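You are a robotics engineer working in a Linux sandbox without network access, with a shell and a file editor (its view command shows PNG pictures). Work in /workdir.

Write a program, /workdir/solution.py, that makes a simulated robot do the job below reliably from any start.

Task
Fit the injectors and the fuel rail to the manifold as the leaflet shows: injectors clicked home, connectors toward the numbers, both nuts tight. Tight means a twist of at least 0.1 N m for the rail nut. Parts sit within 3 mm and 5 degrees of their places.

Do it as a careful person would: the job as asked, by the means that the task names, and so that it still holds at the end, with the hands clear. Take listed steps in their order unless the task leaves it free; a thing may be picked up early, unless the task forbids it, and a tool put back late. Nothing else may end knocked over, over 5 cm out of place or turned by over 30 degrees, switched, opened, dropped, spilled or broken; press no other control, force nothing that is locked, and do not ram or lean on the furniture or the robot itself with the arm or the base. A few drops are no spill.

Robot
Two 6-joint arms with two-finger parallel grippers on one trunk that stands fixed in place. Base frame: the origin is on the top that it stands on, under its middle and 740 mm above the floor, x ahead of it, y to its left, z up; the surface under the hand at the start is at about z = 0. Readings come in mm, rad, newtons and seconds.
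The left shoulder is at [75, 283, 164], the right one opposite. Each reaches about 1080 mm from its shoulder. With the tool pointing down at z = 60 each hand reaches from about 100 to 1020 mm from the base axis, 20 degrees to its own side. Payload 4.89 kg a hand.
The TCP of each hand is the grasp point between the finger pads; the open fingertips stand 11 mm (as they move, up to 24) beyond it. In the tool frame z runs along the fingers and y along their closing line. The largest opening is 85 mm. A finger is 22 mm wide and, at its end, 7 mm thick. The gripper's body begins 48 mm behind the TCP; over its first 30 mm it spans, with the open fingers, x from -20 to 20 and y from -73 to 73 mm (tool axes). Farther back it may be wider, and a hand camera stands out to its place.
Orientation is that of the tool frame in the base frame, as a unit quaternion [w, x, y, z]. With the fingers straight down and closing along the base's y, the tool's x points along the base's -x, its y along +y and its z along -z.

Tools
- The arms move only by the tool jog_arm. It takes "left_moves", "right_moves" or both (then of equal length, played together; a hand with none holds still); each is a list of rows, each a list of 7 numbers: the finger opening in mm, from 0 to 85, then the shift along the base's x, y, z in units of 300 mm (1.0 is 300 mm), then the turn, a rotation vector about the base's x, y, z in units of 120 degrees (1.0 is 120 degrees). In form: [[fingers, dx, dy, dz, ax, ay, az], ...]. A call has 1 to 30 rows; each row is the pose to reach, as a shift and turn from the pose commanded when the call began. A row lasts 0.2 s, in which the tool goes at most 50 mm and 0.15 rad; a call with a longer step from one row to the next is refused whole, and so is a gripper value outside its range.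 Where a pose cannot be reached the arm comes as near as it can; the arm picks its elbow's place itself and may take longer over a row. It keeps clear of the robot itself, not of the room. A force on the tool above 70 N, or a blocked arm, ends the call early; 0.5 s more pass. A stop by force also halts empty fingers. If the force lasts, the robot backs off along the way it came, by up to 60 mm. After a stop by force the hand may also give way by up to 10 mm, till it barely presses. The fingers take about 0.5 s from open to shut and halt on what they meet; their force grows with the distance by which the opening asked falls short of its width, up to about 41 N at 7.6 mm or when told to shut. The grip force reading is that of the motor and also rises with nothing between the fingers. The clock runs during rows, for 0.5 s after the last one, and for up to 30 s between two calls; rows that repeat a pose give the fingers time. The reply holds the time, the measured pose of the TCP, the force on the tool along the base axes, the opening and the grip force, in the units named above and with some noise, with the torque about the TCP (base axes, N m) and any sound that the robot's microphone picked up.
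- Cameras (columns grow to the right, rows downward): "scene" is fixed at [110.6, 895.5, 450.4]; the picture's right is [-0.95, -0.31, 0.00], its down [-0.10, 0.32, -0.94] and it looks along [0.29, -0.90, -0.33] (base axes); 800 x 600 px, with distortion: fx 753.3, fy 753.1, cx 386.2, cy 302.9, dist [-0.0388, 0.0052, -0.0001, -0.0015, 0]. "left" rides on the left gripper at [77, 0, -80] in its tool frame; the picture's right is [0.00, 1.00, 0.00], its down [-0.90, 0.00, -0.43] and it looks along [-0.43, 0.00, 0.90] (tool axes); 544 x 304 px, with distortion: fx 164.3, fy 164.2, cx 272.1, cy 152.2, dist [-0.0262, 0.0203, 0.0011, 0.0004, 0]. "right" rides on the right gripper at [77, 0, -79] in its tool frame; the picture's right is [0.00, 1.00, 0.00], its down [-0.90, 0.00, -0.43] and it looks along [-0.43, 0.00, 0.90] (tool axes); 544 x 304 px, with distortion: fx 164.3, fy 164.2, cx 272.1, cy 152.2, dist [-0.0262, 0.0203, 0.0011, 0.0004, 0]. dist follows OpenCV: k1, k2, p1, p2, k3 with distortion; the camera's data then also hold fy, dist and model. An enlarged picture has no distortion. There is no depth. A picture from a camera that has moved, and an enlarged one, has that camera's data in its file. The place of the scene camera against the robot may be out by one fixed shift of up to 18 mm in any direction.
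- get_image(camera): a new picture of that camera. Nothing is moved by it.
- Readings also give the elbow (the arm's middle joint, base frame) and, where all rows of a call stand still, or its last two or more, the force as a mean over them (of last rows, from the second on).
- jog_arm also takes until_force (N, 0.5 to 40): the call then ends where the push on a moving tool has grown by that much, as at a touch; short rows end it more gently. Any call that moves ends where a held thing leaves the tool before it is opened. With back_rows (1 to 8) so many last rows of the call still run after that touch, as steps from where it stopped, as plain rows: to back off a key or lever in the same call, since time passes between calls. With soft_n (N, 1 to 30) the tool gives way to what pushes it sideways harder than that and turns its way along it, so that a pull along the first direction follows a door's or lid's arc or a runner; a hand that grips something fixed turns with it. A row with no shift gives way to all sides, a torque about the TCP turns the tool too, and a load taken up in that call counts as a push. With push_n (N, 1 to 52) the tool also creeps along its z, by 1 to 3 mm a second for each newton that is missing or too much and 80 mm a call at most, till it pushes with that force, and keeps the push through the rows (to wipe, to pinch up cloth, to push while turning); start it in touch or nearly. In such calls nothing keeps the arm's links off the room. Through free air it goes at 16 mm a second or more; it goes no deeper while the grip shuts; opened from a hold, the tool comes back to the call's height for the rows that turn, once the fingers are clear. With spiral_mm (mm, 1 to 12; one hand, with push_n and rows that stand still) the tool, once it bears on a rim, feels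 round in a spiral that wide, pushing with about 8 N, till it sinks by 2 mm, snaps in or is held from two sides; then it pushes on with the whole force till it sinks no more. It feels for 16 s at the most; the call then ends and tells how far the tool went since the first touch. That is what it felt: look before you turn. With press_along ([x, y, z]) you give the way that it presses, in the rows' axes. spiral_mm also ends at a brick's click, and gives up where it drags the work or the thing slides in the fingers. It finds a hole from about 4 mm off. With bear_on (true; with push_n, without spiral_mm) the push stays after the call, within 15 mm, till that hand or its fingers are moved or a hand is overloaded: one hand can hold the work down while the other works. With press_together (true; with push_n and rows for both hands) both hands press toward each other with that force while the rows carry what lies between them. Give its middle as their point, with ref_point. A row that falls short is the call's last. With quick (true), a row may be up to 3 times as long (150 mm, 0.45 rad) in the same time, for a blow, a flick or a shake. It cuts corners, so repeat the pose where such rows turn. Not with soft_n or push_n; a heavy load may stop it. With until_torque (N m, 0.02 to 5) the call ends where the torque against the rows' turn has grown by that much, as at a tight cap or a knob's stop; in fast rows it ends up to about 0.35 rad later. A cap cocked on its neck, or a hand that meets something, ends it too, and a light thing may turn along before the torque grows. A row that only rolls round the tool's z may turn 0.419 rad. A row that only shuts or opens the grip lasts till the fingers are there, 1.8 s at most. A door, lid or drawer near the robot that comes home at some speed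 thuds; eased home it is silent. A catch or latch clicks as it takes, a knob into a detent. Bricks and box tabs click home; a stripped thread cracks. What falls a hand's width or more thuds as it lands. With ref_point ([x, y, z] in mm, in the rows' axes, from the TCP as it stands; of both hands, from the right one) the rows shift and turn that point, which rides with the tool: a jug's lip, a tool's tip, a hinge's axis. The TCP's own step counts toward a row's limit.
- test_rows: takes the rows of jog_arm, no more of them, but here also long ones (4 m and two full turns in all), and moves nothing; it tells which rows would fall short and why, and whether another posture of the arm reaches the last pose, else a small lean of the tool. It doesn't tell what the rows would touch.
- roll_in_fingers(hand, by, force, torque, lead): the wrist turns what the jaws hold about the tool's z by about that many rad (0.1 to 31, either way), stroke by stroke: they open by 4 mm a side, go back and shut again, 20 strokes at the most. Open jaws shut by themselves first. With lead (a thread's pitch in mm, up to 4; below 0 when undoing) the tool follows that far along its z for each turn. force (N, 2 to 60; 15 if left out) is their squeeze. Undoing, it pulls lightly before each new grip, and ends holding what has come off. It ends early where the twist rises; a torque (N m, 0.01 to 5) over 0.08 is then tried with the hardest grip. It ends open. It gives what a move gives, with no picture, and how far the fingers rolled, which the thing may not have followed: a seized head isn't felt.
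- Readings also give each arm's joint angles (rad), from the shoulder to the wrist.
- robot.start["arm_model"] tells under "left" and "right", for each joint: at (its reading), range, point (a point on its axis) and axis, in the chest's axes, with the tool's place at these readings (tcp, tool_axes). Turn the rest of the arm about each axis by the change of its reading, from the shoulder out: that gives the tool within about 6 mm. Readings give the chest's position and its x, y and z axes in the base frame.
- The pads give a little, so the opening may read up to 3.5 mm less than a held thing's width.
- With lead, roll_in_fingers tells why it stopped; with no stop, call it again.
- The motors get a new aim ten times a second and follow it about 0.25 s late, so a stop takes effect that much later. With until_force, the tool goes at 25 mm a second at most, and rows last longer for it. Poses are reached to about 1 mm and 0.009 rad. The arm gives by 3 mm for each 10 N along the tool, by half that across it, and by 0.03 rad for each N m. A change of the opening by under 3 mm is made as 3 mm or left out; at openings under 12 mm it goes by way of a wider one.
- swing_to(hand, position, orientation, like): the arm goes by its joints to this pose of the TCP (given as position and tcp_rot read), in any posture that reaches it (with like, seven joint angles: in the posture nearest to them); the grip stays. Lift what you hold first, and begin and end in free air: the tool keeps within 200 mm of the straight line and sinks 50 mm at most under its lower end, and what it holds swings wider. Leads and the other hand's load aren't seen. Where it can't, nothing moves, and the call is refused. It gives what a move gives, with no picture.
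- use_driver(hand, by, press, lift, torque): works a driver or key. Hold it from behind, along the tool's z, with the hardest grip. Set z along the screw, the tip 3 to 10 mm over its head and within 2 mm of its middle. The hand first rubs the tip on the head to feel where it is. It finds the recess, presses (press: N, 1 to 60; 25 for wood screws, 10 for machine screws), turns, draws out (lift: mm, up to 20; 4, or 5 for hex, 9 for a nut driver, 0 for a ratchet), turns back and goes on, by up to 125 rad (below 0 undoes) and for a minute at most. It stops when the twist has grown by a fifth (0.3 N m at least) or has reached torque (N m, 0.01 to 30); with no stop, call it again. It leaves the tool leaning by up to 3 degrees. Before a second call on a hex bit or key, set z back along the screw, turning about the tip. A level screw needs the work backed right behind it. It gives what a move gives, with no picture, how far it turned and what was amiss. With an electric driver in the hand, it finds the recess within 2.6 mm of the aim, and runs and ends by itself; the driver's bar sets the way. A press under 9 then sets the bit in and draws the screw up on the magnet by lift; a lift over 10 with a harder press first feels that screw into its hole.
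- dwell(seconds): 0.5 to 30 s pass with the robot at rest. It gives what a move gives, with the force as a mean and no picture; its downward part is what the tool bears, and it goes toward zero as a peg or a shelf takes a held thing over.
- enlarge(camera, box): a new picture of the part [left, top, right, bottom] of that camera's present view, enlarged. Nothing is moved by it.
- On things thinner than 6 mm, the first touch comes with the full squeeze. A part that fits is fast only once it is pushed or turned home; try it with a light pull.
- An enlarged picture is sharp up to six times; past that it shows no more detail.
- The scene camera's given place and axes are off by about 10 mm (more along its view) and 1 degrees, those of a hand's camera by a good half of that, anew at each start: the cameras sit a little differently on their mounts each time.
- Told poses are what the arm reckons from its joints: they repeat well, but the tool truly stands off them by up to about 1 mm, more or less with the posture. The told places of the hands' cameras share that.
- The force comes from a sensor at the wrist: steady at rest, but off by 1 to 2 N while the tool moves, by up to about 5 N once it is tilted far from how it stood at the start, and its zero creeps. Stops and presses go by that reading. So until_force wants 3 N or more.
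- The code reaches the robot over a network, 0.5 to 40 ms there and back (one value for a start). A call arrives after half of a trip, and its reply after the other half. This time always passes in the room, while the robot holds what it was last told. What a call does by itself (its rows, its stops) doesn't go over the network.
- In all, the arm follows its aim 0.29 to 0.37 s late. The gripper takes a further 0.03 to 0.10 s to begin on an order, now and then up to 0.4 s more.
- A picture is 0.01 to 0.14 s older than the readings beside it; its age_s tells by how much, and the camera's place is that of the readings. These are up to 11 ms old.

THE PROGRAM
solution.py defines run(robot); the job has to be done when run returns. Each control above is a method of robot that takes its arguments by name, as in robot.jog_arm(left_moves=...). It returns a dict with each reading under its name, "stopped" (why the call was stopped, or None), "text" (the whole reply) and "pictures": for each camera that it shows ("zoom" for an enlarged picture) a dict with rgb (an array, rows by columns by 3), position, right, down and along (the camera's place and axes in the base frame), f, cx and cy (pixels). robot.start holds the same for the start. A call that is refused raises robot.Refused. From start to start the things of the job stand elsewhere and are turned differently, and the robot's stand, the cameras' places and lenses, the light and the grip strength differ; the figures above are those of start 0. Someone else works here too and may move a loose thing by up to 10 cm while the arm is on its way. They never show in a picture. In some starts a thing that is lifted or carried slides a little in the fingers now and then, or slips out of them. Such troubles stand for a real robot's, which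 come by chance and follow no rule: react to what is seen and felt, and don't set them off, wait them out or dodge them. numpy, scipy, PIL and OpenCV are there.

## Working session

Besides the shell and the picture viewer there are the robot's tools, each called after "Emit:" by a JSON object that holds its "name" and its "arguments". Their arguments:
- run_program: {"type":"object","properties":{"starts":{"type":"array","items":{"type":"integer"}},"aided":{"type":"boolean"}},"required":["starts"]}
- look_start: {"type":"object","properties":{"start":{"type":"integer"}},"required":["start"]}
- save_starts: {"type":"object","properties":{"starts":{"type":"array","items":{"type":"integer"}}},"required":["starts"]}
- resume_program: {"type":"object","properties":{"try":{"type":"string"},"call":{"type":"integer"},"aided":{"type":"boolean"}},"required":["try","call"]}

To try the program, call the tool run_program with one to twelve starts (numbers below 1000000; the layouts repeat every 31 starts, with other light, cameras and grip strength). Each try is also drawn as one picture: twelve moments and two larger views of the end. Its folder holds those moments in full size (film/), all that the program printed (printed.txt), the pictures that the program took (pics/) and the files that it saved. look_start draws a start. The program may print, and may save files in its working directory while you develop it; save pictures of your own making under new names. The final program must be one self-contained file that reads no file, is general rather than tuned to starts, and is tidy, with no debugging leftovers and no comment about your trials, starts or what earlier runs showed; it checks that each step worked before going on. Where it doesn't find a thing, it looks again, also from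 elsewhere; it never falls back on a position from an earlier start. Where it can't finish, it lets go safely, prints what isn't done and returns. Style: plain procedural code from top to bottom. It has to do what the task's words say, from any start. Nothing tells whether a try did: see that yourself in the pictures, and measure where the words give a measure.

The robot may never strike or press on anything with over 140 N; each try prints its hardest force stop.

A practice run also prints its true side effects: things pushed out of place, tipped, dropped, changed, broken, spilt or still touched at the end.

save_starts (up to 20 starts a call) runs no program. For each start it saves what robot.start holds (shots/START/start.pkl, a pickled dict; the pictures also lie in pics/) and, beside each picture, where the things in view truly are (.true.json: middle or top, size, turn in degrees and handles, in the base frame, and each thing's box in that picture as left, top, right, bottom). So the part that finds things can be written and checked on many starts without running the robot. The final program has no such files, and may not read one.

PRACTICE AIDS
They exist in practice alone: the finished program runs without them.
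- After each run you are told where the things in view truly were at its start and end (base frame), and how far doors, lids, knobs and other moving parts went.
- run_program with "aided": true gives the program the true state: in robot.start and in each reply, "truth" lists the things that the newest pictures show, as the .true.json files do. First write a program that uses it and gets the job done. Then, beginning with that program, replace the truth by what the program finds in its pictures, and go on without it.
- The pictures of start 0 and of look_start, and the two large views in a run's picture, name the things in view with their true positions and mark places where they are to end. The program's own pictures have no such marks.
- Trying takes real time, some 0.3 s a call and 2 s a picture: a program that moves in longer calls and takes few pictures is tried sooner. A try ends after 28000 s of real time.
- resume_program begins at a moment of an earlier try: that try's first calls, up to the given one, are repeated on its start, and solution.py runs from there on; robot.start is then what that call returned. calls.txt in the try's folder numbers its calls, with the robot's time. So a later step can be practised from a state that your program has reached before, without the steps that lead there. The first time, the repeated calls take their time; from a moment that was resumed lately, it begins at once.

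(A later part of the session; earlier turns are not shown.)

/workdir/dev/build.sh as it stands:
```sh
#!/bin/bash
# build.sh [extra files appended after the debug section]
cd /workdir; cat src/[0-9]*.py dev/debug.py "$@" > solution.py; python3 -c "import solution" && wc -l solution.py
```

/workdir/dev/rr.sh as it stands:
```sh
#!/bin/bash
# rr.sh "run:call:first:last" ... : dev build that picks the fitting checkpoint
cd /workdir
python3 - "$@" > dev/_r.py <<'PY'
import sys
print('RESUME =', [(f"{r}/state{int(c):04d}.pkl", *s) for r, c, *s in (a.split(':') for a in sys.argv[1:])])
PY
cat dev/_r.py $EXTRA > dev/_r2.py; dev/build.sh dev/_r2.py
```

```bash
cd /workdir; cat src/52_fitting.py src/55_injectors.py src/60_rail.py src/65_nuts.py src/70_run.py
```

```text
# ---------------------------------------------------------------- fitting a held part

INJECTOR_HEIGHT, RAIL_HEIGHT = 72.0, 96.0
TAB_TOP, THREAD_TOP = 130.0, 137.7
# How far the rail can be off while flat pads hold its sides, and a part while it is in or over its seat.
BETWEEN_PADS = np.array([0.1, 8, 8, 0.1, 0.003, 0.003])
IN_SEAT = np.array([0.5, 0.5, 8, 0.1, 0.005, 0.15])


def injector_seat(hand, number):
    return manifolds[hand] @ level(0, BORES[number], np.pi, INJECTOR_HEIGHT)


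def rail_seat(hand):
    return manifolds[hand] @ level(0, 0, 0, RAIL_HEIGHT)


def nut_seat(hand, number, height=TAB_TOP):
    return manifolds[hand] @ level(*STUDS[number], 0, height)


def both_views(robot, shape, frame, margin, skip=()):
    """Pictures of a part from those hands that see it."""
    views = [snap(robot, hand, corners(shape, frame, margin), skip) for hand in HANDS
             if np.linalg.norm(tool_pose(hand)[:3, 3] - frame[:3, 3]) < 400]
    views = [view for view in views if len(outline(shape, frame, view)[0]) > 12]
    if not views:
        raise Trouble("no camera sees the part")
    return views


def measure(robot, hand):
    """Finds with both cameras how the held part lies in the hand; it may have slid, or swung about the pads."""
    shape, before, pads = held[hand][0], load_of(hand), tool_pose(hand) @ pose((0, 0, 15))
    views, spread = both_views(robot, shape, before, 10), BETWEEN_PADS if shape is RAIL else FREE / 4
    guesses = spun(before, (0, -0.4, 0.4) if shape is INJECTOR else (0,))
    if shape is RAIL:
        guesses = [turned @ pose((0, 0, 24), (0, roll, 0)) @ pose((0, 0, -24))
                   for turned in spun(before, (0, np.pi)) for roll in np.arange(4) * np.pi / 2]
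    frame, share = best_fit(shape, guesses, views, spread)
    log('measured', six(inverse(before) @ frame), round(share, 2), truly(shape, frame))
    for swings, enough in (((-0.3, -0.15, -0.06, 0, 0.06, 0.15, 0.3), 0.62), (np.linspace(-3, 3, 31), 0.45)):
        if share < enough or (enough > 0.6 and gap(frame, before)[0] > 2.5):
            guesses = [pads @ pose((0, 0, sink), (0, swing, 0)) @ inverse(pads) @ before for swing in swings for sink in (0, 5)]
            frame, share = best_fit(shape, guesses + [frame], views, spread)
            if shape is INJECTOR:
                frame, share = best_fit(shape, spun(frame, ALL_ROUND), views, spread)
            log('measured anew', six(inverse(before) @ frame), round(share, 2), truly(shape, frame))
    if share < 0.45:
        raise Trouble("the part isn't seen in the hand")
    held[hand] = (shape, inverse(tool_pose(hand)) @ frame)
    if frame[:3, 2] @ before[:3, 2] < np.cos(0.3) or gap(frame, before)[1] > 1:
        raise Trouble("the part has turned in the hand")
    return frame


def room_beside(hand, tools, other_joints):
    """The room that a hand has at these poses, with the other arm in a posture."""
    joints = solve(hand, tools)
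    if np.isnan(joints).any():
        return -np.inf
    return clearance(hand, joints, 30, set(world) - {"mast", "leaflet"}, (other_joints, 60), {}).min()


def give_way(robot, hand, tools):
    """Parks the other arm, unless it stands high and leaves room for these poses of a hand."""
    other = OTHER[hand]
    if tool_pose(other)[2, 3] < 250 or room_beside(hand, tools, joints_of(other)) < 18:
        park(robot, other, max(SWINGS, key=lambda swing: room_beside(hand, tools, parked(other, swing))))


def offer(robot, hand, seat, height):
    """Holds the part over its seat, where the other hand's camera watches it if it can get there."""
    shape, tool = held[hand][0], seat @ inverse(held[hand][1])
    give_way(robot, hand, [tool, shifted(tool, UP * height)])
    travel(robot, hand, shifted(tool, UP * height))
    directions = [slant(-MIRROR[hand][1] * toward, angle) for angle in (1.0, 0.8) for toward in (1.0, 0.7, 1.3, 0.4, 1.7, 2.1, 2.5)]
    for distance in (300, 360) if shape is RAIL else (220, 300):
        with contextlib.suppress(Trouble):
            move_to_see(robot, OTHER[hand], corners(shape, load_of(hand), 4), distance, directions)
            break
    measure(robot, hand)


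def check_seated(robot, name, seat):
    """Looks whether a part that was let go sits in its seat; if so, it no longer counts as loose."""
    shape = world[name][0]
    guesses = [shifted(seat, UP * rise) for rise in (0, 6, 12, 20)] + spun(seat, [np.pi])
    frame, share = best_fit(shape, guesses, both_views(robot, shape, seat, 4, [name]), IN_SEAT)
    log('seated', six(inverse(seat) @ frame), round(share, 2), truly(shape, frame))
    far, turned = gap(frame, seat)
    if share < 0.45 or far > 2.8 or turned > 0.07:
        raise Trouble("the part doesn't sit right")
    del world[name]


def clicked(reply):
    return any(line.startswith("heard") and ("snap" in line or "click" in line) for line in reply["text"].splitlines())


def push(robot, hand, force, **options):
    """Pushes down where the hand is; tells whether something clicked."""
    return clicked(jog(robot, hand, [aims[hand]] * 6, push_n=force, press_along=DOWN.tolist(), **options))


def lower(robot, hand, seat, height, slack):
    """Lowers the held part from a height to within a slack of its seat; tells whether something clicked."""
    carry_to(robot, hand, shifted(seat, UP * height))
    home = clicked(feel_to(robot, hand, shifted(seat, DOWN * 6), 6))
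    log('touch', six(inverse(seat) @ load_of(hand)))
    for options in ({"soft_n": 2}, {"soft_n": 2}, {"spiral_mm": 4}):
        if not home and load_of(hand)[2, 3] > seat[2, 3] + slack:
            home = push(robot, hand, 10, **options)
            log('eased', options, six(inverse(seat) @ load_of(hand)))
    if not home and load_of(hand)[2, 3] > seat[2, 3] + slack:
        raise Trouble("the part doesn't go in")
    return home


# ---------------------------------------------------------------- the injectors


def meeting(giver):
    """Tool poses of the giver and the taker at which both have room to pass the held injector on, or None."""
    taker, side, width = OTHER[giver], -MIRROR[giver][1], width_of(giver)
    frames = []
    spots = itertools.product((230, 330), (0, -80, 80), (200, 290))
    for spot, toward, angle, spin in itertools.product(spots, (0, -0.5, 0.5), (0.8, 0.5, 1.1), range(12)):
        lean = unit(np.cross(DOWN, slant(side * np.pi / 2 + toward, angle))) * angle
        frames.append(pose(spot, lean) @ level(0, 0, spin * np.pi / 6))
    frames = np.array(frames)
    gives, takes = frames @ inverse(held[giver][1]), frames @ END_GRIP
    give_joints, leave_joints = solve(giver, gives), solve(giver, backed(gives, 70))
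    take_joints, wait_joints = solve(taker, takes), solve(taker, backed(takes, 70))
    costs = (np.linalg.norm(give_joints - joints_of(giver), axis=1) + np.linalg.norm(take_joints - parked(taker, 0.2), axis=1)
             + frames[:, 2, 3] / 200 + 0 * (wait_joints + leave_joints).sum(1))
    for joints in (give_joints, take_joints):
        costs += 4 * np.clip(0.35 - np.minimum(joints - LOWEST, HIGHEST - joints), 0, 1).sum(1)
    for k in np.argsort(costs)[:min(150, np.isfinite(costs).sum())]:
        if (clearance(taker, take_joints[k], 32, other=(give_joints[k], width), loads={})[0] > 0
                and clearance(giver, give_joints[k], width, other=(wait_joints[k], 60))[0] > 15
                and clearance(giver, leave_joints[k], 30, other=(take_joints[k], 20), loads={})[0] > 10
                and clearance(taker, wait_joints[k], 60, other=(give_joints[k], width))[0] > 15):
            return gives[k], takes[k]
    return None


def hand_over(robot, giver):
    """Passes the injector to the other hand, which takes it from the inlet's end."""
    taker, places = OTHER[giver], meeting(giver)
    if places is None:
        put_down(robot, giver)
        raise Trouble("the injector can't be passed on as it is held")
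    give, take = places
    travel(robot, giver, give)
    travel(robot, taker, backed(take, 70), 60)
    frame = measure(robot, giver)
    take = frame @ END_GRIP
    log('room', clearance(taker, solve(taker, take), 32, loads={}))
    if not clearance(taker, np.nan_to_num(solve(taker, take)), 32, loads={})[0] > -4:
        raise Trouble("the injector has shifted in the hand")
    straight(robot, taker, backed(take, 45), 32)
    straight(robot, taker, take, step=5, until_force=8)
    if not close_on(robot, taker, 20):
        raise Trouble("the other hand doesn't get hold of the injector")
    log('both', reading[taker + '_ft_force'], reading[giver + '_ft_force'], reading[taker + '_opening'], reading[giver + '_opening'])
    del held[giver]
    held[taker] = (INJECTOR, inverse(tool_pose(taker)) @ frame)
    set_fingers(robot, giver, 30)
    straight(robot, giver, backed(aims[giver], 70), step=12)
    return taker


def by_its_end(hand):
    far, turned = gap(inverse(held[hand][1]), END_GRIP)
    return far < 8 and turned < 0.4


def press_on_top(robot, hand, frame):
    """Presses an injector that stands in its bore with shut fingers; tells whether it clicked."""
    top = frame @ END_GRIP @ pose((0, 0, END_GRIP[2, 3] - 37.5 - fingertip(0)))
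    straight(robot, hand, backed(top, 12), 0)
    set_fingers(robot, hand, 0)
    jog(robot, hand, line(aims[hand], backed(top, -6), 3), until_force=6)
    home = any(push(robot, hand, force) for force in (35, 44, 52))
    straight(robot, hand, backed(top, 25))
    return home


def fit_injector(robot, tries):
    """Fits an injector to the free bore that is nearest to the hand's own side."""
    hand = fetch(robot, "injector", tries)
    if not by_its_end(hand):
        hand = hand_over(robot, hand)
    free = [number for number in range(4) if f"injector {number + 1}" not in world]
    number = min(free, key=lambda number: MIRROR[hand][1] * injector_seat(hand, number)[1, 3])
    seat, name = injector_seat(hand, number), loose_name(INJECTOR)
    offer(robot, hand, seat, 45)
    home = lower(robot, hand, seat, 26, 4)
    if not home and abs(heading(inverse(seat) @ measure(robot, hand))) > 0.055:
        raise Trouble("the injector has turned in the hand")
    for force in (18, 28, 38):
        if not home and load_of(hand)[2, 3] > seat[2, 3] - 3:
            home = push(robot, hand, force, soft_n=3)
    log('pressed', home, six(inverse(seat) @ load_of(hand)))
    let_go(robot, hand, name)
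    if not (home or press_on_top(robot, hand, seat)):
        raise Trouble("the injector doesn't click")
    check_seated(robot, name, seat)
    world[f"injector {number + 1}"] = (INJECTOR, seat)


# ---------------------------------------------------------------- the rail


def fit_rail(robot, tries):
    hand = fetch_upright(robot, "rail", tries)
    seat, name = rail_seat(hand), loose_name(RAIL)
    offer(robot, hand, seat, 42)
    lower(robot, hand, seat, 27, 3.5)
    push(robot, hand, 15, soft_n=3)
    log('pressed', six(inverse(seat) @ load_of(hand)))
    let_go(robot, hand, name)
    check_seated(robot, name, seat)
    world["rail"] = (RAIL, seat)


# ---------------------------------------------------------------- the nuts

PITCH, TWIST = 1.25, 0.25
ON_STUD = np.array([0.25, 0.25, 5, 1e-3, 1e-3, 0.5])


def set_on_stud(robot, hand, number):
    """Lowers the held nut over a stud, down to its thread."""
    seats = np.array(spun(nut_seat(hand, number, THREAD_TOP), np.arange(24) * np.pi / 12))
    tools = seats @ inverse(held[hand][1])
    # The other hand should look through the gap between the fingers.
    costs = abs(solve(hand, tools)[:, 5]) + 4 * abs(tools[:, :3, 1] @ slant(-MIRROR[hand][1], np.pi / 2))
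    seat = seats[np.nan_to_num(costs, nan=99).argmin()]
    offer(robot, hand, seat, 28)
    lower(robot, hand, seat, 14, 3)
    let_go(robot, hand, f"nut {number + 1}", 40)


def wrench_pose(hand, frame):
    """The tool upright on a nut, its fingers over two flats and its wrist free to roll."""
    tools = np.array(spun(frame, np.arange(6) * np.pi / 3)) @ pose((0, 0, 5.5 + fingertip(13)), DOWNWARD)
    return tools[np.nan_to_num(abs(solve(hand, tools)[:, 5]), nan=99).argmin()]


def roll(robot, hand, by):
    """Turns the nut between the fingers; tells whether it has stopped at the full twist."""
    reply = note(robot.roll_in_fingers(hand=hand, by=by, force=20, torque=TWIST, lead=PITCH * np.sign(by)))
    aims[hand], openings[hand] = tool_pose(hand), width_of(hand)
    return "torque asked for" in (reply["stopped"] or "")


def see_nut(robot, hand, number):
    """Looks at a stud from just above, and enters the nut on it; tells whether there is one."""
    name = f"nut {number + 1}"
    _, expected = world.setdefault(name, (NUT, nut_seat(hand, number, THREAD_TOP)))
    try:
        travel(robot, hand, backed(wrench_pose(hand, expected), 35), 26)
        view = snap(robot, hand, corners(NUT, expected, 8), [name])
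    finally:
        del world[name]
    guesses = [guess for height in (TAB_TOP, 133, 136, 139) for guess in spun(nut_seat(hand, number, height))]
    frame, share = best_fit(NUT, guesses, [view], ON_STUD)
    brass, beside = (sample(view, view["maps"]["brass"][..., 0], place(spot, cloud(NUT, 3.0))).mean()
                     for spot in (frame, guesses[0] @ pose((-22, 0, -7))))
    log('nut', six(inverse(guesses[0]) @ frame), round(share, 2), round(brass, 2), round(beside, 2), truly(NUT, frame))
    if share > 0.5 and brass > beside + 0.2:
        world[name] = (NUT, frame)
    return name in world


def fit_nut(robot, tries, number):
    name, hand = f"nut {number + 1}", HANDS[(number + tries // 3) % 2]
    rolled = spun(wrench_pose(hand, nut_seat(hand, number)), np.arange(-2.5, 2.6, 0.5))
    if tries and not held and name not in world:
        # A nut that has slipped out may have fallen onto its stud.
        give_way(robot, hand, rolled)
        see_nut(robot, hand, number)
    if name not in world:
        set_on_stud(robot, fetch_upright(robot, "nut", tries), number)
    give_way(robot, hand, rolled)
    tight = False
    for _ in range(7):
        if not see_nut(robot, hand, number):
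            leads.append(nut_seat(hand, number))
            raise Trouble("the nut isn't on its stud")
        frame = world[name][1]
        if tight and frame[2, 3] < TAB_TOP + 1.5:
            return
        tool = wrench_pose(hand, frame)
        straight(robot, hand, backed(tool, 20))
        straight(robot, hand, tool, step=5, until_force=8)
        if tight:
            # It is tight above its seat, so it has not found its thread.
            roll(robot, hand, -2 * np.pi)
        tight = roll(robot, hand, 19) and roll(robot, hand, 3)
        straight(robot, hand, backed(tool_pose(hand), 35))
    raise Trouble("the nut doesn't get tight")


# ---------------------------------------------------------------- the job


def prepare(robot, tries):
    """Finds the manifold, the leaflet and the parts."""
    find_manifold(robot)
    view = find_leaflet(robot)
    for hand in reversed(HANDS):
        park(robot, OTHER[hand])
        calibrate(robot, hand)
    world["leaflet"] = (LEAFLET, flatten(fit(LEAFLET, world["leaflet"][1], [view], ON_TABLE)[0]))
    survey(robot)
    log('survey', *(f"\n   {name} {six(frame)} {truly(shape, frame)}" for name, (shape, frame) in world.items()))


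def make_room(robot, tries):
    """Moves away the parts that would be hard to grip once others are fitted."""
    injectors = {f"injector {k + 1}": (INJECTOR, injector_seat("left", k)) for k in range(4)}
    for kind, fitted in (("injector", injectors), ("nut", dict(injectors, rail=(RAIL, rail_seat("left"))))):
        for name in loose(kind):
            if gap(world[name][1], world["manifold"][1])[0] < 300:
                now = choose_grip(name)
                world.update(fitted)
                later = choose_grip(name)
                for other in fitted:
                    del world[other]
                if now and (not later or later[0] > now[0] + 3):
                    put_down(robot, pick(robot, name))


def recover(robot, keep):
    """Brings both hands into free air. A part that is held is laid down, unless it is to be kept."""
    for hand in sorted(HANDS, key=lambda hand: hand in held):
        if hand not in held and openings[hand] < 20:
            set_fingers(robot, hand, np.clip(width_of(hand) + 12, 26, 85))
        away = shifted(tool_pose(hand), UP * 45) if hand in held else backed(tool_pose(hand), 60)
        joints = np.vstack([joints_of(hand), solve(hand, away)])
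        if not np.isnan(joints).any() and np.diff(clearance(hand, joints, width_of(hand)))[0] > 3:
            jog(robot, hand, line(aims[hand], away, 8), until_force=25)
    if not keep:
        for hand in list(held):
            put_down(robot, hand)


def look_over(robot, tries):
    """Looks at the whole work from in front."""
    hand = HANDS[tries % 2]
    park(robot, OTHER[hand])
    directions = [slant(toward, angle) for angle in (0.6, 0.35) for toward in (0, -0.6, 0.6, -1.2, 1.2)]
    move_to_see(robot, hand, corners(*world["rail"]), 360, directions, ["rail"])
    for name in [name for name in world if name.startswith(("injector", "rail", "nut"))]:
        shape, seat = world[name]
        view = snap(robot, hand, corners(shape, seat, 6), [name])
        frame, share = best_fit(shape, spun(seat, (0, np.pi) if shape is RAIL else (0,)), [view], FREE / 30)
        log('last', name, six(inverse(seat) @ frame), round(share, 2), truly(shape, frame))
        if share < 0.35 or gap(frame, seat)[1] > 0.09:
            raise Trouble(f"the {name} isn't seen in its place")


def finish(robot, tries):
    """Leaves both hands empty and high above the table."""
    for hand in list(held):
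        put_down(robot, hand)
    for hand in HANDS:
        if tool_pose(hand)[2, 3] < 250:
            park(robot, hand)


def attempt(robot, what, step, *arguments):
    """Tries a step until it works; tells whether it did."""
    for tries in range(14):
        try:
            if tries:
                recover(robot, keep=tries % 3 != 0)
            step(robot, tries, *arguments)
            checkpoint()
            return True
        except (Trouble, Dropped, robot.Refused) as trouble:
            print(f"{what}: {trouble}")
            log('TROUBLE', what, trouble)
            checkpoint()
    return False


def run(robot):
    robot = begin(robot)
    steps = [("finding the parts", prepare), ("making room", make_room)]
    steps += [(f"the {rank} injector", fit_injector) for rank in ("first", "second", "third", "fourth")]
    steps += [("the rail", fit_rail), ("the first nut", fit_nut, 0), ("the second nut", fit_nut, 1),
              ("trying the first nut again", fit_nut, 0), ("the last look", look_over)]
    steps = remaining(steps)
    while steps and attempt(robot, *steps[0]):
        steps.pop(0)
    attempt(robot, "clearing the hands", finish)
    print("Not done: " + ", ".join(step[0] for step in steps) if steps else "Done.")
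```

```bash
cd /workdir; dev/rr.sh "036_start8:388:the second nut" "036_start6:251:the fourth injector:the fourth injector"; cat dev/debug.py | head -90; tail -5 runs/036_start8/calls.txt
```

```text
2001 solution.py

# ======== development only
import pickle as _pk, time as _tm, traceback as _tb
np.set_printoptions(suppress=True, linewidth=200, precision=2)
_D = {'n': 0, 't0': _tm.time(), 'calls': 0, 'truth': None}
def six(T): return np.r_[T[:3,3].round(2),np.degrees(Rotation.from_matrix(T[:3,:3]).as_rotvec()).round(2)]
def log(*a):
    with open('log.txt', 'a') as f: print(f"[c{_D['calls']} t{reading.get('t',0):.0f} r{_tm.time()-_D['t0']:.0f}]", *a, file=f)
_NAMES = {id(v): k for k, v in list(globals().items()) if isinstance(v, list) and k.isupper()}
def _pack(things): return {k: (_NAMES.get(id(s), s), T) for k, (s, T) in things.items()}
def _unpack(things): return {k: (globals()[s] if isinstance(s, str) else s, T) for k, (s, T) in things.items()}
_make_view = make_view
def make_view(picture, hand, cover):
    v = _make_view(picture, hand, cover); v['picture'] = picture; _D['n'] += 1; v['n'] = _D['n']
    _pk.dump(dict(picture=picture, hand=hand, reading=dict(reading), mounts=dict(mounts), world=_pack(world), held=_pack(held), truth=_D['truth'], call=_D['calls'],
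                  who=[f.name for f in _tb.extract_stack()[-6:-1]]), open(f"v{_D['n']:03d}.pkl", 'wb'))
    return v
_fit = fit
def fit(shape, frame, views, *a, **k):
    T, s = _fit(shape, frame, views, *a, **k)
    rec = (_NAMES.get(id(shape), '?'), [v.get('n') for v in views], frame, T, s, dict(mounts), _tb.extract_stack()[-2].name)
    _pk.dump(rec, open('fits.pkl', 'ab'))
    return T, s
class _Spy:
    def __init__(self, robot): self._r = robot; self.start = robot.start; self.Refused = robot.Refused; _D['truth'] = robot.start.get('truth')
    def __getattr__(self, name):
        def call(**k):
            try: r = getattr(self._r, name)(**k)
            except self.Refused as e: log('REFUSED', name, e); raise
            _D['calls'] += 1
            if r.get('truth'): _D['truth'] = r['truth']
            opts = {a: b for a, b in k.items() if not a.endswith('_moves') and a not in ('box', 'camera')}
            extra = [l for l in r['text'].split('\n') if not l.startswith(('t:', 'left_', 'right_', 'chest', 'head pan')) and 'joints allow' not in l and 'of its own' not in l]
            if name != 'enlarge' and (opts or extra or r['stopped']):
                h = k.get('hand') or ('left' if 'left_moves' in k else 'right')
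                log('  ', name, h, opts, '|', (r['stopped'] or '')[:75], '|', [e[:260] for e in extra if e != r['stopped']], r.get(h+'_position'), 'F', r.get(h+'_ft_force'), 'M', r.get(h+'_moment'), 'op', r.get(h+'_opening'), r.get(h+'_grip_force'))
            return r
        return call
_jog = jog
def jog(robot, hand, poses, *a, **k):
    r = _jog(robot, hand, poses, *a, **k); far, turned = gap(tool_pose(hand), poses[-1])
    if far > 1.5 or turned > 0.02: log('   off', hand, six(inverse(poses[-1]) @ tool_pose(hand)), 'F', reading[hand + '_ft_force'])
    return r
def tr(kind, zmin=30): return [(t['centre'], t['yaw'], t['tilt']) for t in (_D['truth'] or []) if kind in t['name'] and 'leaflet' not in t['name'] and t['centre'][2] > zmin]
def checkpoint():
    _pk.dump(dict(mounts=dict(mounts), lenses={h: {k: v for k, v in l.items() if k not in ('maps', 'picture')} for h, l in lenses.items()}, world=_pack(world), held=_pack(held), aims=dict(aims), openings=dict(openings), calls=_D['calls'], extra={k: globals()[k] for k in ('manifolds',)}, leads=list(leads), step=_D.get('step')), open(f"state{_D['calls']:04d}.pkl", 'wb'))
def restore(robot, path):
    s = _pk.load(open('/workdir/runs/' + path, 'rb')); note(robot.start)
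    mounts.update(s['mounts']); lenses.update(s['lenses']); world.update(_unpack(s['world'])); held.update(_unpack(s['held'])); aims.update(s['aims']); openings.update(s['openings']); _D['calls'] = s['calls']
    for k, v in s.get('extra', {}).items(): globals()[k].update(v)
    leads.extend(s.get('leads', [])); [next(serials) for _ in range(100 + s['calls'])]

_CENTRE = {'INJECTOR': ('injector', (7, 0, 0)), 'RAIL': ('fuel rail', (19, -10.5, 17)), 'NUT': ('nut', (0, 0, 7))}
def truly(shape, frame):
    kind = _NAMES.get(id(shape))
    if kind not in _CENTRE or not _D['truth']: return ''
    word, c = _CENTRE[kind]; c = place(frame, c)
    ts = [t for t in _D['truth'] if word in t['name'] and 'leaflet' not in t['name']]
    if not ts: return 'T none'
    t = min(ts, key=lambda t: np.linalg.norm(c - t['centre']))
    return f"T-me {(np.array(t['centre']) - c).round(1)} yaw {t['yaw']} tilt {t['tilt']}/{np.degrees(np.arccos(frame[2, 2].clip(-1, 1))):.0f}"
RESUME = None   # (checkpoint, name of first step)
def begin(robot):
    global RESUME
    robot = _Spy(robot)
    if isinstance(RESUME, list):
        def off(r):
            s = _pk.load(open('/workdir/runs/' + r[0], 'rb'))
            return sum(np.linalg.norm(s['aims'][h][:3, 3] - robot.start[h + '_position']) for h in HANDS)
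        RESUME = min(RESUME, key=off)
    if RESUME: restore(robot, RESUME[0])
    else: wake(robot)
    return robot
def remaining(steps):
    if not RESUME: return steps
    names = [s[0] for s in steps]
    return steps[names.index(RESUME[1]):names.index(RESUME[2]) + 1 if len(RESUME) > 2 else None]
_attempt = attempt
def attempt(robot, what, step, *arguments):
    if RESUME and RESUME[1] == what and not _D.get('resumed'):
        _D['resumed'] = True; first = step; step = lambda robot, tries, *a: (recover(robot, True), first(robot, tries + 1, *a))
    return _attempt(robot, what, step, *arguments)
546 1309.3 s enlarge
547 1311.5 s jog_arm
548 1311.5 s enlarge
549 1319.1 s jog_arm
550 1321.5 s jog_arm
```

Emit:
{"name": "resume_program", "arguments": {"try": "036_start8", "call": 388, "aided": true}}

```text
start 8: the program ran to its end; ended at 1659 s after 280 calls; force stops 0; side effects: none; picture: runs/037_start8/film.png
truly, at the start (base frame, mm): fuel rail middle [382.0, -344.0, 17.0], turned -164.0 degrees; orange injector middle [215.0, 100.0, 9.0], turned -95.0 degrees; orange injector middle [199.0, -21.0, 9.0], turned 69.0 degrees; orange injector middle [417.0, 207.0, 13.0], turned 87.0 degrees; orange injector middle [458.0, 258.0, 9.0], turned -27.0 degrees; rail nut middle [487.0, -199.0, 7.0], turned 67.0 degrees; rail nut middle [240.0, -155.0, 7.0], turned -96.0 degrees; fuel rail leaflet middle [669.0, -18.0, 133.0], turned -90.0 degrees
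truly, at the end (base frame, mm): fuel rail middle [354.0, 18.0, 113.0], turned -90.0 degrees; orange injector middle [328.0, 68.0, 72.0], turned -90.0 degrees; orange injector middle [328.0, 144.0, 72.0], turned -90.0 degrees; orange injector middle [328.0, -84.0, 72.0], turned -90.0 degrees; orange injector middle [328.0, -8.0, 72.0], turned -90.0 degrees; rail nut middle [371.0, -46.0, 137.0], turned -167.0 degrees; rail nut middle [371.0, 106.0, 137.0], turned -50.0 degrees
the second nut: the nut had to be laid down to be gripped anew
the second nut: the part has slipped out of the right hand
the second nut: the part has moved
the second nut: the loose nut 493 isn't where it was
the second nut: the loose nut 492 isn't where it was
the second nut: the part has slipped out of the left hand
the second nut: the nut had to be laid down to be gripped anew
the second nut: the loose nut 496 isn't where it was
the second nut: the part has moved
the second nut: the loose nut 497 isn't where it was
the second nut: the part has slipped out of the right hand
Done.
```

```bash
cd /workdir; ls runs | tail -3; cat dev/lg.sh; grep -E "TROUBLE|grip |confirm|any pose|nut " runs/037_start8/log.txt | cut -c1-220
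```

```text
036_start8
036_start9
037_start8
#!/bin/bash
# lg.sh RUN from to [width] : compact log
cat /workdir/runs/$1*/log.txt | grep -v "until_force': 8} |  | \[\]" | grep -v "   off " | awk -F'[c ]' -v a=$2 -v b=$3 '/^\[c/ && $2>=a && $2<=b' | sed "s/stopped in row \([0-9]*\) ([a-z]* hand): /row\1 /; s/the force on the tool changed by as much as[^|]*/FORCE /; s/'press_along': \[0.0, 0.0, -1.0\]//; s/ r[0-9]*\]/]/; s/  */ /g" | cut -c1-${4:-190}
[c391 t902 r662] nut [ 0.27 -0.12 -1.73  0.    0.    9.21] 0.4 0.37 0.41 T-me [ -1.6 150.9   1.7] yaw -49.0 tilt 0/0
[c399 t918 r678] any pose [552.9   17.96   8.18  65.08  71.78 -29.78] 0.27 0.77 T-me [-0.2 -0.8  0.5] yaw 25.0 tilt 96/95
[c399 t918 r678] confirm [552.2   17.65   8.8   64.22  71.25 -30.94] 0.79 0.43 [-0.86 -0.48 -0.12  0.02 -1.15 -0.75] T-me [ 0.6 -0.5 -0.3] yaw 25.0 tilt 96/94
[c402 t932 r687] confirm [552.39  17.53   9.05  63.97  71.68 -31.83] 0.77 0.7 [-0.2   0.21  0.18  0.32 -0.06 -0.86] T-me [ 0.4 -0.3 -0.5] yaw 25.0 tilt 96/94
[c402 t932 r687] grip left -0.7 9.6 [-18.84   7.16   5.46 -33.    86.17 -66.32] 30
[c410 t948 r708] TROUBLE the second nut the nut had to be laid down to be gripped anew
[c414 t961 r717] nut [ 0.23 -0.1  -1.41  0.    0.    9.28] 0.38 0.36 0.4 T-me [ -1.6 150.9   1.4] yaw -49.0 tilt 0/0
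[c418 t967 r725] any pose [ 512.45 -259.05    8.68   73.25   69.08  -65.13] 0.25 0.89 T-me [-0.5 -1.  -0.3] yaw -8.0 tilt 93/93
[c418 t967 r725] confirm [ 512.39 -259.04    8.67   72.77   69.66  -65.44] 0.86 0.83 [ 0.01 -0.07 -0.01 -0.22 -0.01 -0.65] T-me [-0.4 -1.  -0.3] yaw -8.0 tilt 93/93
[c420 t973 r728] confirm [ 512.39 -259.08    8.56   75.14   66.11  -61.89] 0.83 0.87 [0.11 0.   0.05 0.02 0.17 4.8 ] T-me [-0.4 -0.9 -0.1] yaw -8.0 tilt 93/93
[c420 t973 r728] grip right -0.7 0.6 [-19.03   2.55  12.86 119.51  -7.98 126.82] 30
[c425 t984 r739] TROUBLE the second nut the part has slipped out of the right hand
[c429 t993 r746] nut [ 0.24  0.14 -3.26 -0.    0.   -3.69] 0.25 0.44 0.4 T-me [ -1.  151.2   3.3] yaw -49.0 tilt 0/0
[c454 t1039 r786] any pose [ 281.74 -180.28    7.7   -29.04   89.66   30.01] 0.21 0.83 T-me [-1.3  0.   0.6] yaw 119.0 tilt 93/93
[c454 t1039 r786] confirm [ 281.76 -180.3     7.72  -29.23   89.55   30.1 ] 0.82 0.88 [-0.01 -0.03  0.01 -0.19 -0.05 -0.08] T-me [-1.3  0.   0.6] yaw 119.0 tilt 93/93
[c458 t1059 r800] confirm [ 281.42 -180.6     7.87  -29.12   89.69   30.38] 0.85 0.35 [-0.14 -0.03 -0.46 -0.1   0.08  0.27] T-me [-1.   0.3  0.5] yaw 119.0 tilt 93/93
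[c458 t1059 r800] TROUBLE the second nut the part has moved
[c461 t1066 r805] nut [ 0.33  0.17  0.83 -0.    0.   55.53] 0.25 0.44 0.4 T-me [ -1.1 151.2  -0.8] yaw -49.0 tilt 0/0
[c464 t1076 r813] TROUBLE the second nut the loose nut 493 isn't where it was
[c466 t1082 r820] nut [ 0.26  0.14 -3.6  -0.    0.   -0.71] 0.28 0.42 0.4 T-me [ -1.1 151.2   3.6] yaw -49.0 tilt 0/0
[c473 t1099 r832] TROUBLE the second nut the loose nut 492 isn't where it was
[c477 t1109 r839] nut [  0.31  -0.13  -1.04   0.     0.   -44.5 ] 0.42 0.37 0.4 T-me [ -1.7 150.9   1. ] yaw -49.0 tilt 0/0
[c486 t1132 r860] any pose [ 280.73 -180.13    8.08  -20.5    93.39   37.4 ] 0.2 0.79 T-me [-0.3 -0.1  0.3] yaw 119.0 tilt 93/93
[c486 t1132 r860] confirm [ 280.67 -179.76    8.32  -15.48   94.73   41.15] 0.76 0.79 [-0.17  0.38  0.17  0.57 -0.29  5.6 ] T-me [-0.3 -0.4  0.1] yaw 119.0 tilt 93/93
[c488 t1140 r866] confirm [ 280.84 -180.72    8.46  -26.57   91.56   32.48] 0.79 0.68 [ -0.38  -0.8   -0.44  -1.12   0.66 -12.65] T-me [-0.4  0.5 -0. ] yaw 119.0 tilt 93/94
[c488 t1140 r866] grip left -1.5 8.3 [-19.65   1.75   7.62 103.45  -4.6  142.17] 30
[c493 t1150 r874] TROUBLE the second nut the part has slipped out of the left hand
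[c499 t1164 r884] nut [ 0.28 -0.13 -2.04  0.    0.    8.  ] 0.4 0.37 0.4 T-me [ -1.6 150.9   2. ] yaw -49.0 tilt 0/0
[c526 t1220 r930] any pose [ 250.1  -143.76    9.59  -10.16  105.33   50.3 ] 0.29 0.77 T-me [-0.3 -0.7 -0.3] yaw 40.0 tilt 101/101
[c526 t1220 r930] confirm [ 250.09 -143.74    9.6    -9.85  105.37   50.39] 0.77 0.78 [-0.01  0.02  0.    0.1  -0.06  0.25] T-me [-0.3 -0.7 -0.3] yaw 40.0 tilt 101/101
[c530 t1235 r939] confirm [ 250.24 -144.15    9.41  -10.12  105.46   50.  ] 0.79 0.58 [-0.01 -0.46 -0.11  0.16  0.11 -0.36] T-me [-0.5 -0.3 -0.1] yaw 40.0 tilt 101/101
[c530 t1235 r939] grip right -0.7 3.3 [-17.5    9.88   4.49  82.19 -21.6  129.86] 30
[c538 t1253 r955] TROUBLE the second nut the nut had to be laid down to be gripped anew
[c541 t1261 r960] nut [ 0.26 -0.12 -1.44  0.    0.    7.05] 0.34 0.37 0.41 T-me [ -1.6 150.9   1.4] yaw -49.0 tilt 0/0
[c543 t1264 r963] TROUBLE the second nut the loose nut 496 isn't where it was
[c547 t1276 r972] nut [ 0.39  0.18  1.02  0.    0.   55.69] 0.24 0.44 0.4 T-me [ -1.2 151.2  -1. ] yaw -49.0 tilt 0/0
[c556 t1295 r989] any pose [ 579.19 -327.15    9.18   92.67   48.82  -46.39] 0.29 0.84 T-me [-0.7 -1.   0.1] yaw 85.0 tilt 101/101
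[c556 t1295 r989] confirm [ 579.2  -327.16    9.26   93.1    48.34  -45.94] 0.82 0.87 [-0.07  0.05 -0.01  0.18  0.16  0.62] T-me [-0.7 -1.   0.1] yaw 85.0 tilt 101/101
[c558 t1302 r994] confirm [ 579.21 -327.14    9.08   92.73   48.22  -46.17] 0.51 0.0 [ 0.16 -0.09  0.02 -0.17 -0.35 -0.09] T-me [-63.7 -32.    0.2] yaw 103.0 tilt 96/100
[c558 t1302 r994] TROUBLE the second nut the part has moved
[c561 t1311 r1000] nut [ 0.34  0.16  0.74 -0.    0.   -5.81] 0.26 0.44 0.4 T-me [ -1.1 151.2  -0.7] yaw -49.0 tilt 0/0
[c563 t1316 r1003] TROUBLE the second nut the loose nut 497 isn't where it was
[c565 t1319 r1007] nut [ 0.34  0.15 -0.84 -0.    0.   -7.73] 0.29 0.44 0.39 T-me [ -1.1 151.2   0.8] yaw -49.0 tilt 0/0
[c593 t1381 r1056] any pose [ 522.11 -363.81    7.89 -117.6   -41.99  113.93] 0.25 0.83 T-me [-0.3 -0.8  0.7] yaw 103.0 tilt 96/95
[c593 t1381 r1056] confirm [ 522.11 -363.86    8.06 -116.95  -42.72  113.52] 0.81 0.91 [-0.17 -0.03 -0.    0.   -0.03 -0.83] T-me [-0.3 -0.7  0.5] yaw 103.0 tilt 96/95
[c595 t1386 r1060] confirm [ 522.27 -363.72    8.13 -118.41  -42.27  112.82] 0.86 0.85 [ 0.   -0.13 -0.19 -0.3   0.92  0.69] T-me [-0.4 -0.9  0.6] yaw 103.0 tilt 96/96
[c595 t1386 r1060] grip right -0.7 0.2 [ -16.91   -8.96   12.12 -105.62  -26.24 -116.49] 30
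[c599 t1393 r1065] TROUBLE the second nut the part has slipped out of the right hand
[c602 t1398 r1069] nut [ 0.27 -0.13 -2.41  0.    0.    8.02] 0.38 0.37 0.41 T-me [ -1.6 150.9   2.4] yaw -49.0 tilt 0/0
[c610 t1412 r1080] confirm [ 471.87 -384.55    0.      0.      0.      4.92] 0.96 0.99 [-0.  0.  0.  0.  0.  0.] T-me [-0.9 -0.5 -0. ] yaw 95.0 tilt 0/0
[c612 t1414 r1081] confirm [ 471.95 -384.45    0.      0.     -0.      4.95] 1.0 0.99 [ 0.09  0.09  0.    0.   -0.    0.03] T-me [-0.9 -0.6 -0. ] yaw 95.0 tilt 0/0
[c612 t1414 r1081] grip right -0.7 0.1 [   0.      0.     28.25   -0.   -180.      0.  ] 28
[c629 t1445 r1110] nut [-0.2  -0.05  8.    0.   -0.   -0.27] 0.96 0.88 0.42 T-me [-1.2 -1.2  0. ] yaw -150.0 tilt 0/0
[c636 t1518 r1174] nut [-0.24  0.01  3.6   0.   -0.    0.25] 0.95 0.83 0.41 T-me [-1.1 -1.2  0.4] yaw -150.0 tilt 0/0
[c643 t1590 r1247] nut [-0.21 -0.01 -0.35  0.   -0.    0.16] 0.98 0.81 0.43 T-me [-1.2 -1.2  0.4] yaw -149.0 tilt 0/0
[c650 t1619 r1285] nut [-0.19 -0.01 -0.34  0.   -0.   42.72] 0.97 0.8 0.43 T-me [-1.2 -1.2  0.3] yaw -167.0 tilt 0/0
[c653 t1627 r1291] nut [  0.04  -0.09   0.53   0.     0.   -19.46] 0.96 0.85 0.32 T-me [-0.8 -0.5 -0.5] yaw -49.0 tilt 0/0
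[c660 t1655 r1328] nut [  0.01  -0.11  -0.02   0.     0.   -19.78] 0.96 0.84 0.32 T-me [-0.7 -0.5  0. ] yaw -50.0 tilt 0/0
[c667 t1658 r1334] last nut 2 [-0.34 -0.58  0.28  0.11 -0.03  0.05] 0.92 T-me [-1.3 -0.5  0.1] yaw -167.0 tilt 0/0
[c668 t1658 r1334] last nut 1 [ 0.22  0.06  0.16 -0.05  0.11  0.  ] 0.92 T-me [-1.  -0.5 -0.1] yaw -50.0 tilt 0/0
```

View /workdir/runs/037_start8/film.png

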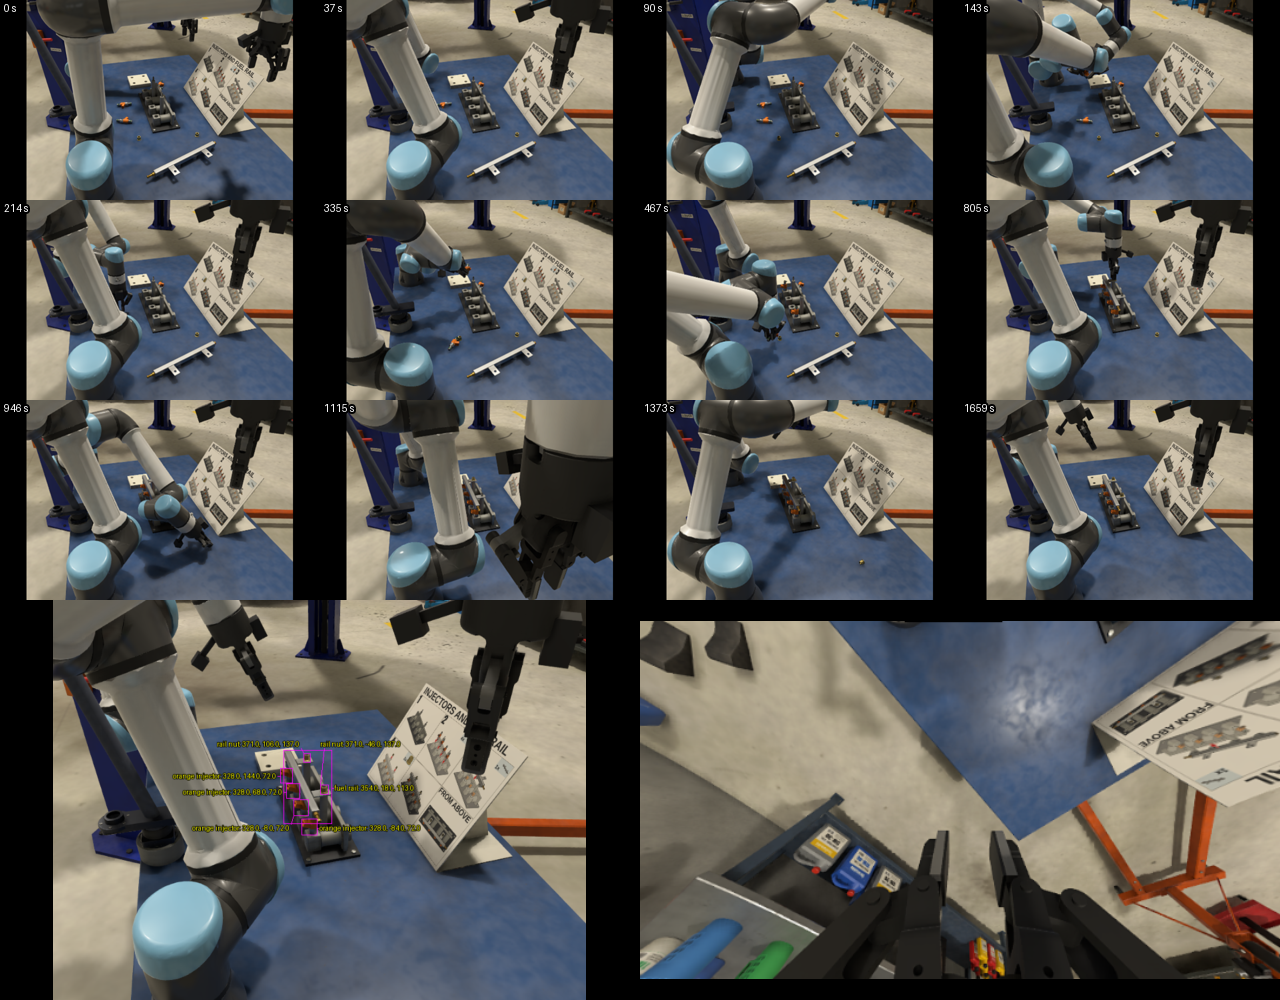

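```bash
cd /workdir; cat runs/037_start8/log.txt | awk -F'[c ]' '/^\[c/ && (($2>=402 && $2<=425)||($2>=488&&$2<=493)||($2>=530&&$2<=538)||($2>=595&&$2<=599))' | cut -c1-330; sed -n 1,70p src/10_shapes.py
```

```text
[c402 t932 r687] confirm [552.39  17.53   9.05  63.97  71.68 -31.83] 0.77 0.7 [-0.2   0.21  0.18  0.32 -0.06 -0.86] T-me [ 0.4 -0.3 -0.5] yaw 25.0 tilt 96/94
[c402 t932 r687] grip left -0.7 9.6 [-18.84   7.16   5.46 -33.    86.17 -66.32] 30
[c404 t934 r689]    jog_arm left {'until_force': 8} |  | [] [555.9, 11.3, 28.8] F [1.1, 1.5, 0.1] M [-0.22, 0.16, 0.02] op 30.4 0.1
[c408 t942 r706]    jog_arm left {'until_force': 5} | stopped in row 16 (left hand): the force on the tool changed by as much as  | [] [500.0, -266.3, 26.1] F [3.1, 0.0, -0.5] M [-0.01, 0.17, -0.04] op 14.5 38.4
[c408 t946 r706]    off left [-4.35 -0.1  -4.8  -0.23 -0.13 -0.28] F [3.1, 0.0, -0.5]
[c410 t948 r708] TROUBLE the second nut the nut had to be laid down to be gripped anew
[c411 t948 r709]    jog_arm left {'until_force': 25} |  | [] [428.2, -264.7, 110.4] F [3.4, -0.2, -1.8] M [-0.01, 0.16, -0.05] op 32.4 0.0
[c414 t961 r717] nut [ 0.23 -0.1  -1.41  0.    0.    9.28] 0.38 0.36 0.4 T-me [ -1.6 150.9   1.4] yaw -49.0 tilt 0/0
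[c418 t967 r725] any pose [ 512.45 -259.05    8.68   73.25   69.08  -65.13] 0.25 0.89 T-me [-0.5 -1.  -0.3] yaw -8.0 tilt 93/93
[c418 t967 r725] confirm [ 512.39 -259.04    8.67   72.77   69.66  -65.44] 0.86 0.83 [ 0.01 -0.07 -0.01 -0.22 -0.01 -0.65] T-me [-0.4 -1.  -0.3] yaw -8.0 tilt 93/93
[c420 t973 r728] confirm [ 512.39 -259.08    8.56   75.14   66.11  -61.89] 0.83 0.87 [0.11 0.   0.05 0.02 0.17 4.8 ] T-me [-0.4 -0.9 -0.1] yaw -8.0 tilt 93/93
[c420 t973 r728] grip right -0.7 0.6 [-19.03   2.55  12.86 119.51  -7.98 126.82] 30
[c422 t974 r731]    jog_arm right {'until_force': 8} |  | [] [512.9, -272.9, 27.4] F [0.4, 1.6, -0.5] M [-0.23, 0.06, 0.04] op 29.9 0.1
[c425 t980 r739]    jog_arm right {} | stopped in row 14 (right hand): the held thing left the tool; the commanded | [] [215.7, -221.7, 51.1] F [1.8, 1.1, -1.7] M [-0.02, 0.38, 0.3] op 0.0 31.0
[c425 t984 r739] TROUBLE the second nut the part has slipped out of the right hand
[c488 t1140 r866] confirm [ 280.84 -180.72    8.46  -26.57   91.56   32.48] 0.79 0.68 [ -0.38  -0.8   -0.44  -1.12   0.66 -12.65] T-me [-0.4  0.5 -0. ] yaw 119.0 tilt 93/94
[c488 t1140 r866] grip left -1.5 8.3 [-19.65   1.75   7.62 103.45  -4.6  142.17] 30
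[c490 t1142 r869]    jog_arm left {'until_force': 8} |  | [] [288.0, -175.8, 27.4] F [1.2, 0.6, 0.8] M [-0.14, 0.15, 0.01] op 30.4 0.2
[c493 t1148 r874]    jog_arm left {} | stopped in row 5 (left hand): the held thing left the tool; the commanded p | [] [233.2, -91.7, 62.1] F [1.4, 1.1, 1.6] M [-0.22, 0.17, 0.07] op 0.0 27.6
[c493 t1150 r874] TROUBLE the second nut the part has slipped out of the left hand
[c530 t1235 r939] confirm [ 250.24 -144.15    9.41  -10.12  105.46   50.  ] 0.79 0.58 [-0.01 -0.46 -0.11  0.16  0.11 -0.36] T-me [-0.5 -0.3 -0.1] yaw 40.0 tilt 101/101
[c530 t1235 r939] grip right -0.7 3.3 [-17.5    9.88   4.49  82.19 -21.6  129.86] 30
[c532 t1237 r941]    jog_arm right {'until_force': 8} |  | [] [256.4, -138.8, 27.9] F [1.2, 2.5, 0.3] M [-0.33, 0.17, -0.04] op 29.9 0.0
[c536 t1247 r953]    jog_arm right {'until_force': 5} | stopped in row 11 (right hand): the arm was blocked (forearm on something o | ['the right forearm leant on something, up to 101 N', 'hardest press of base, trunk or arm so far: 98 N', 'stops so far: 1'] [583.0, -307.4, 53.0] F [0.7, 2.2, -2.4] M [0.14, -0.2, -0.31] op 14.7 
[c536 t1251 r953]    off right [ 32.59   0.28 -12.28  -0.33   0.12  -0.27] F [0.7, 2.2, -2.4]
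[c537 t1251 r954]    jog_arm right {} |  | ['hardest press of base, trunk or arm so far: 98 N', 'stops so far: 1'] [582.9, -307.4, 53.0] F [0.8, 2.3, -2.5] M [0.16, -0.22, -0.29] op 32.4 0.1
[c538 t1252 r955]    jog_arm right {} |  | ['hardest press of base, trunk or arm so far: 98 N', 'stops so far: 1'] [549.4, -340.2, 71.2] F [0.8, 2.4, -1.9] M [0.1, -0.14, -0.28] op 32.4 0.1
[c538 t1253 r955] TROUBLE the second nut the nut had to be laid down to be gripped anew
[c595 t1386 r1060] confirm [ 522.27 -363.72    8.13 -118.41  -42.27  112.82] 0.86 0.85 [ 0.   -0.13 -0.19 -0.3   0.92  0.69] T-me [-0.4 -0.9  0.6] yaw 103.0 tilt 96/96
[c595 t1386 r1060] grip right -0.7 0.2 [ -16.91   -8.96   12.12 -105.62  -26.24 -116.49] 30
[c596 t1386 r1060]    jog_arm right {} |  | ['hardest press of base, trunk or arm so far: 98 N', 'stops so far: 1'] [508.5, -366.7, 76.4] F [0.7, 1.4, -0.9] M [-0.18, 0.09, 0.06] op 30.4 0.1
[c597 t1387 r1062]    jog_arm right {'until_force': 8} |  | ['hardest press of base, trunk or arm so far: 98 N', 'stops so far: 1'] [508.9, -366.6, 26.0] F [0.5, 1.9, 0.0] M [-0.24, 0.08, 0.04] op 30.4 0.1
[c598 t1390 r1064]    jog_arm right {} |  | ['hardest press of base, trunk or arm so far: 98 N', 'stops so far: 1'] [508.9, -366.6, 25.9] F [0.9, 2.0, 0.3] M [-0.26, 0.13, 0.05] op 14.7 38.8
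[c599 t1392 r1065]    jog_arm right {} | stopped in row 5 (right hand): the held thing left the tool; the commanded  | ['hardest press of base, trunk or arm so far: 98 N', 'stops so far: 1'] [508.7, -366.5, 75.8] F [1.0, 2.7, -1.2] M [-0.37, 0.14, 0.02] op 0.0 30.9
[c599 t1393 r1065] TROUBLE the second nut the part has slipped out of the right hand
"""Fit four injectors, the fuel rail and its two nuts to the manifold.

Lengths are in mm, angles in rad. A pose is a 4 x 4 matrix in the base frame.
"""
import contextlib
import functools
import itertools

import cv2
import numpy as np
from scipy import fft
from scipy.ndimage import map_coordinates
from scipy.optimize import least_squares
from scipy.spatial import ConvexHull
from scipy.spatial.transform import Rotation

# ---------------------------------------------------------------- poses


def pose(at=(0, 0, 0), turn=(0, 0, 0)):
    """A pose from a position and a rotation vector or matrix."""
    result = np.eye(4)
    turn = np.asarray(turn, float)
    result[:3, :3] = turn if turn.ndim == 2 else cv2.Rodrigues(turn)[0]
    result[:3, 3] = at
    return result


def inverse(frame):
    return pose(-frame[:3, :3].T @ frame[:3, 3], frame[:3, :3].T)


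def place(frame, points):
    return np.asarray(points, float) @ frame[:3, :3].T + frame[:3, 3]


def shifted(frame, by):
    return pose(by) @ frame


def unit(vector):
    return vector / (np.linalg.norm(vector, axis=-1, keepdims=True) + 1e-12)


def turn_between(start, end):
    return Rotation.from_matrix(end[:3, :3] @ start[:3, :3].T).as_rotvec()


def gap(a, b):
    """Distance and angle between two poses."""
    return np.linalg.norm(a[:3, 3] - b[:3, 3]), np.linalg.norm(turn_between(a, b))


def heading(frame):
    return np.arctan2(frame[1, 0], frame[0, 0])


def level(x, y, yaw, z=0.0):
    return pose((x, y, z), (0, 0, yaw))


# ---------------------------------------------------------------- shapes: lists of convex pieces


def piece(points, cue="any"):
    """A convex piece; its cue tells by what its outline is known in a picture."""
    points = np.asarray(points, float)
    hull = ConvexHull(points)
    edges = []
    for a, others in enumerate(hull.neighbors):
```

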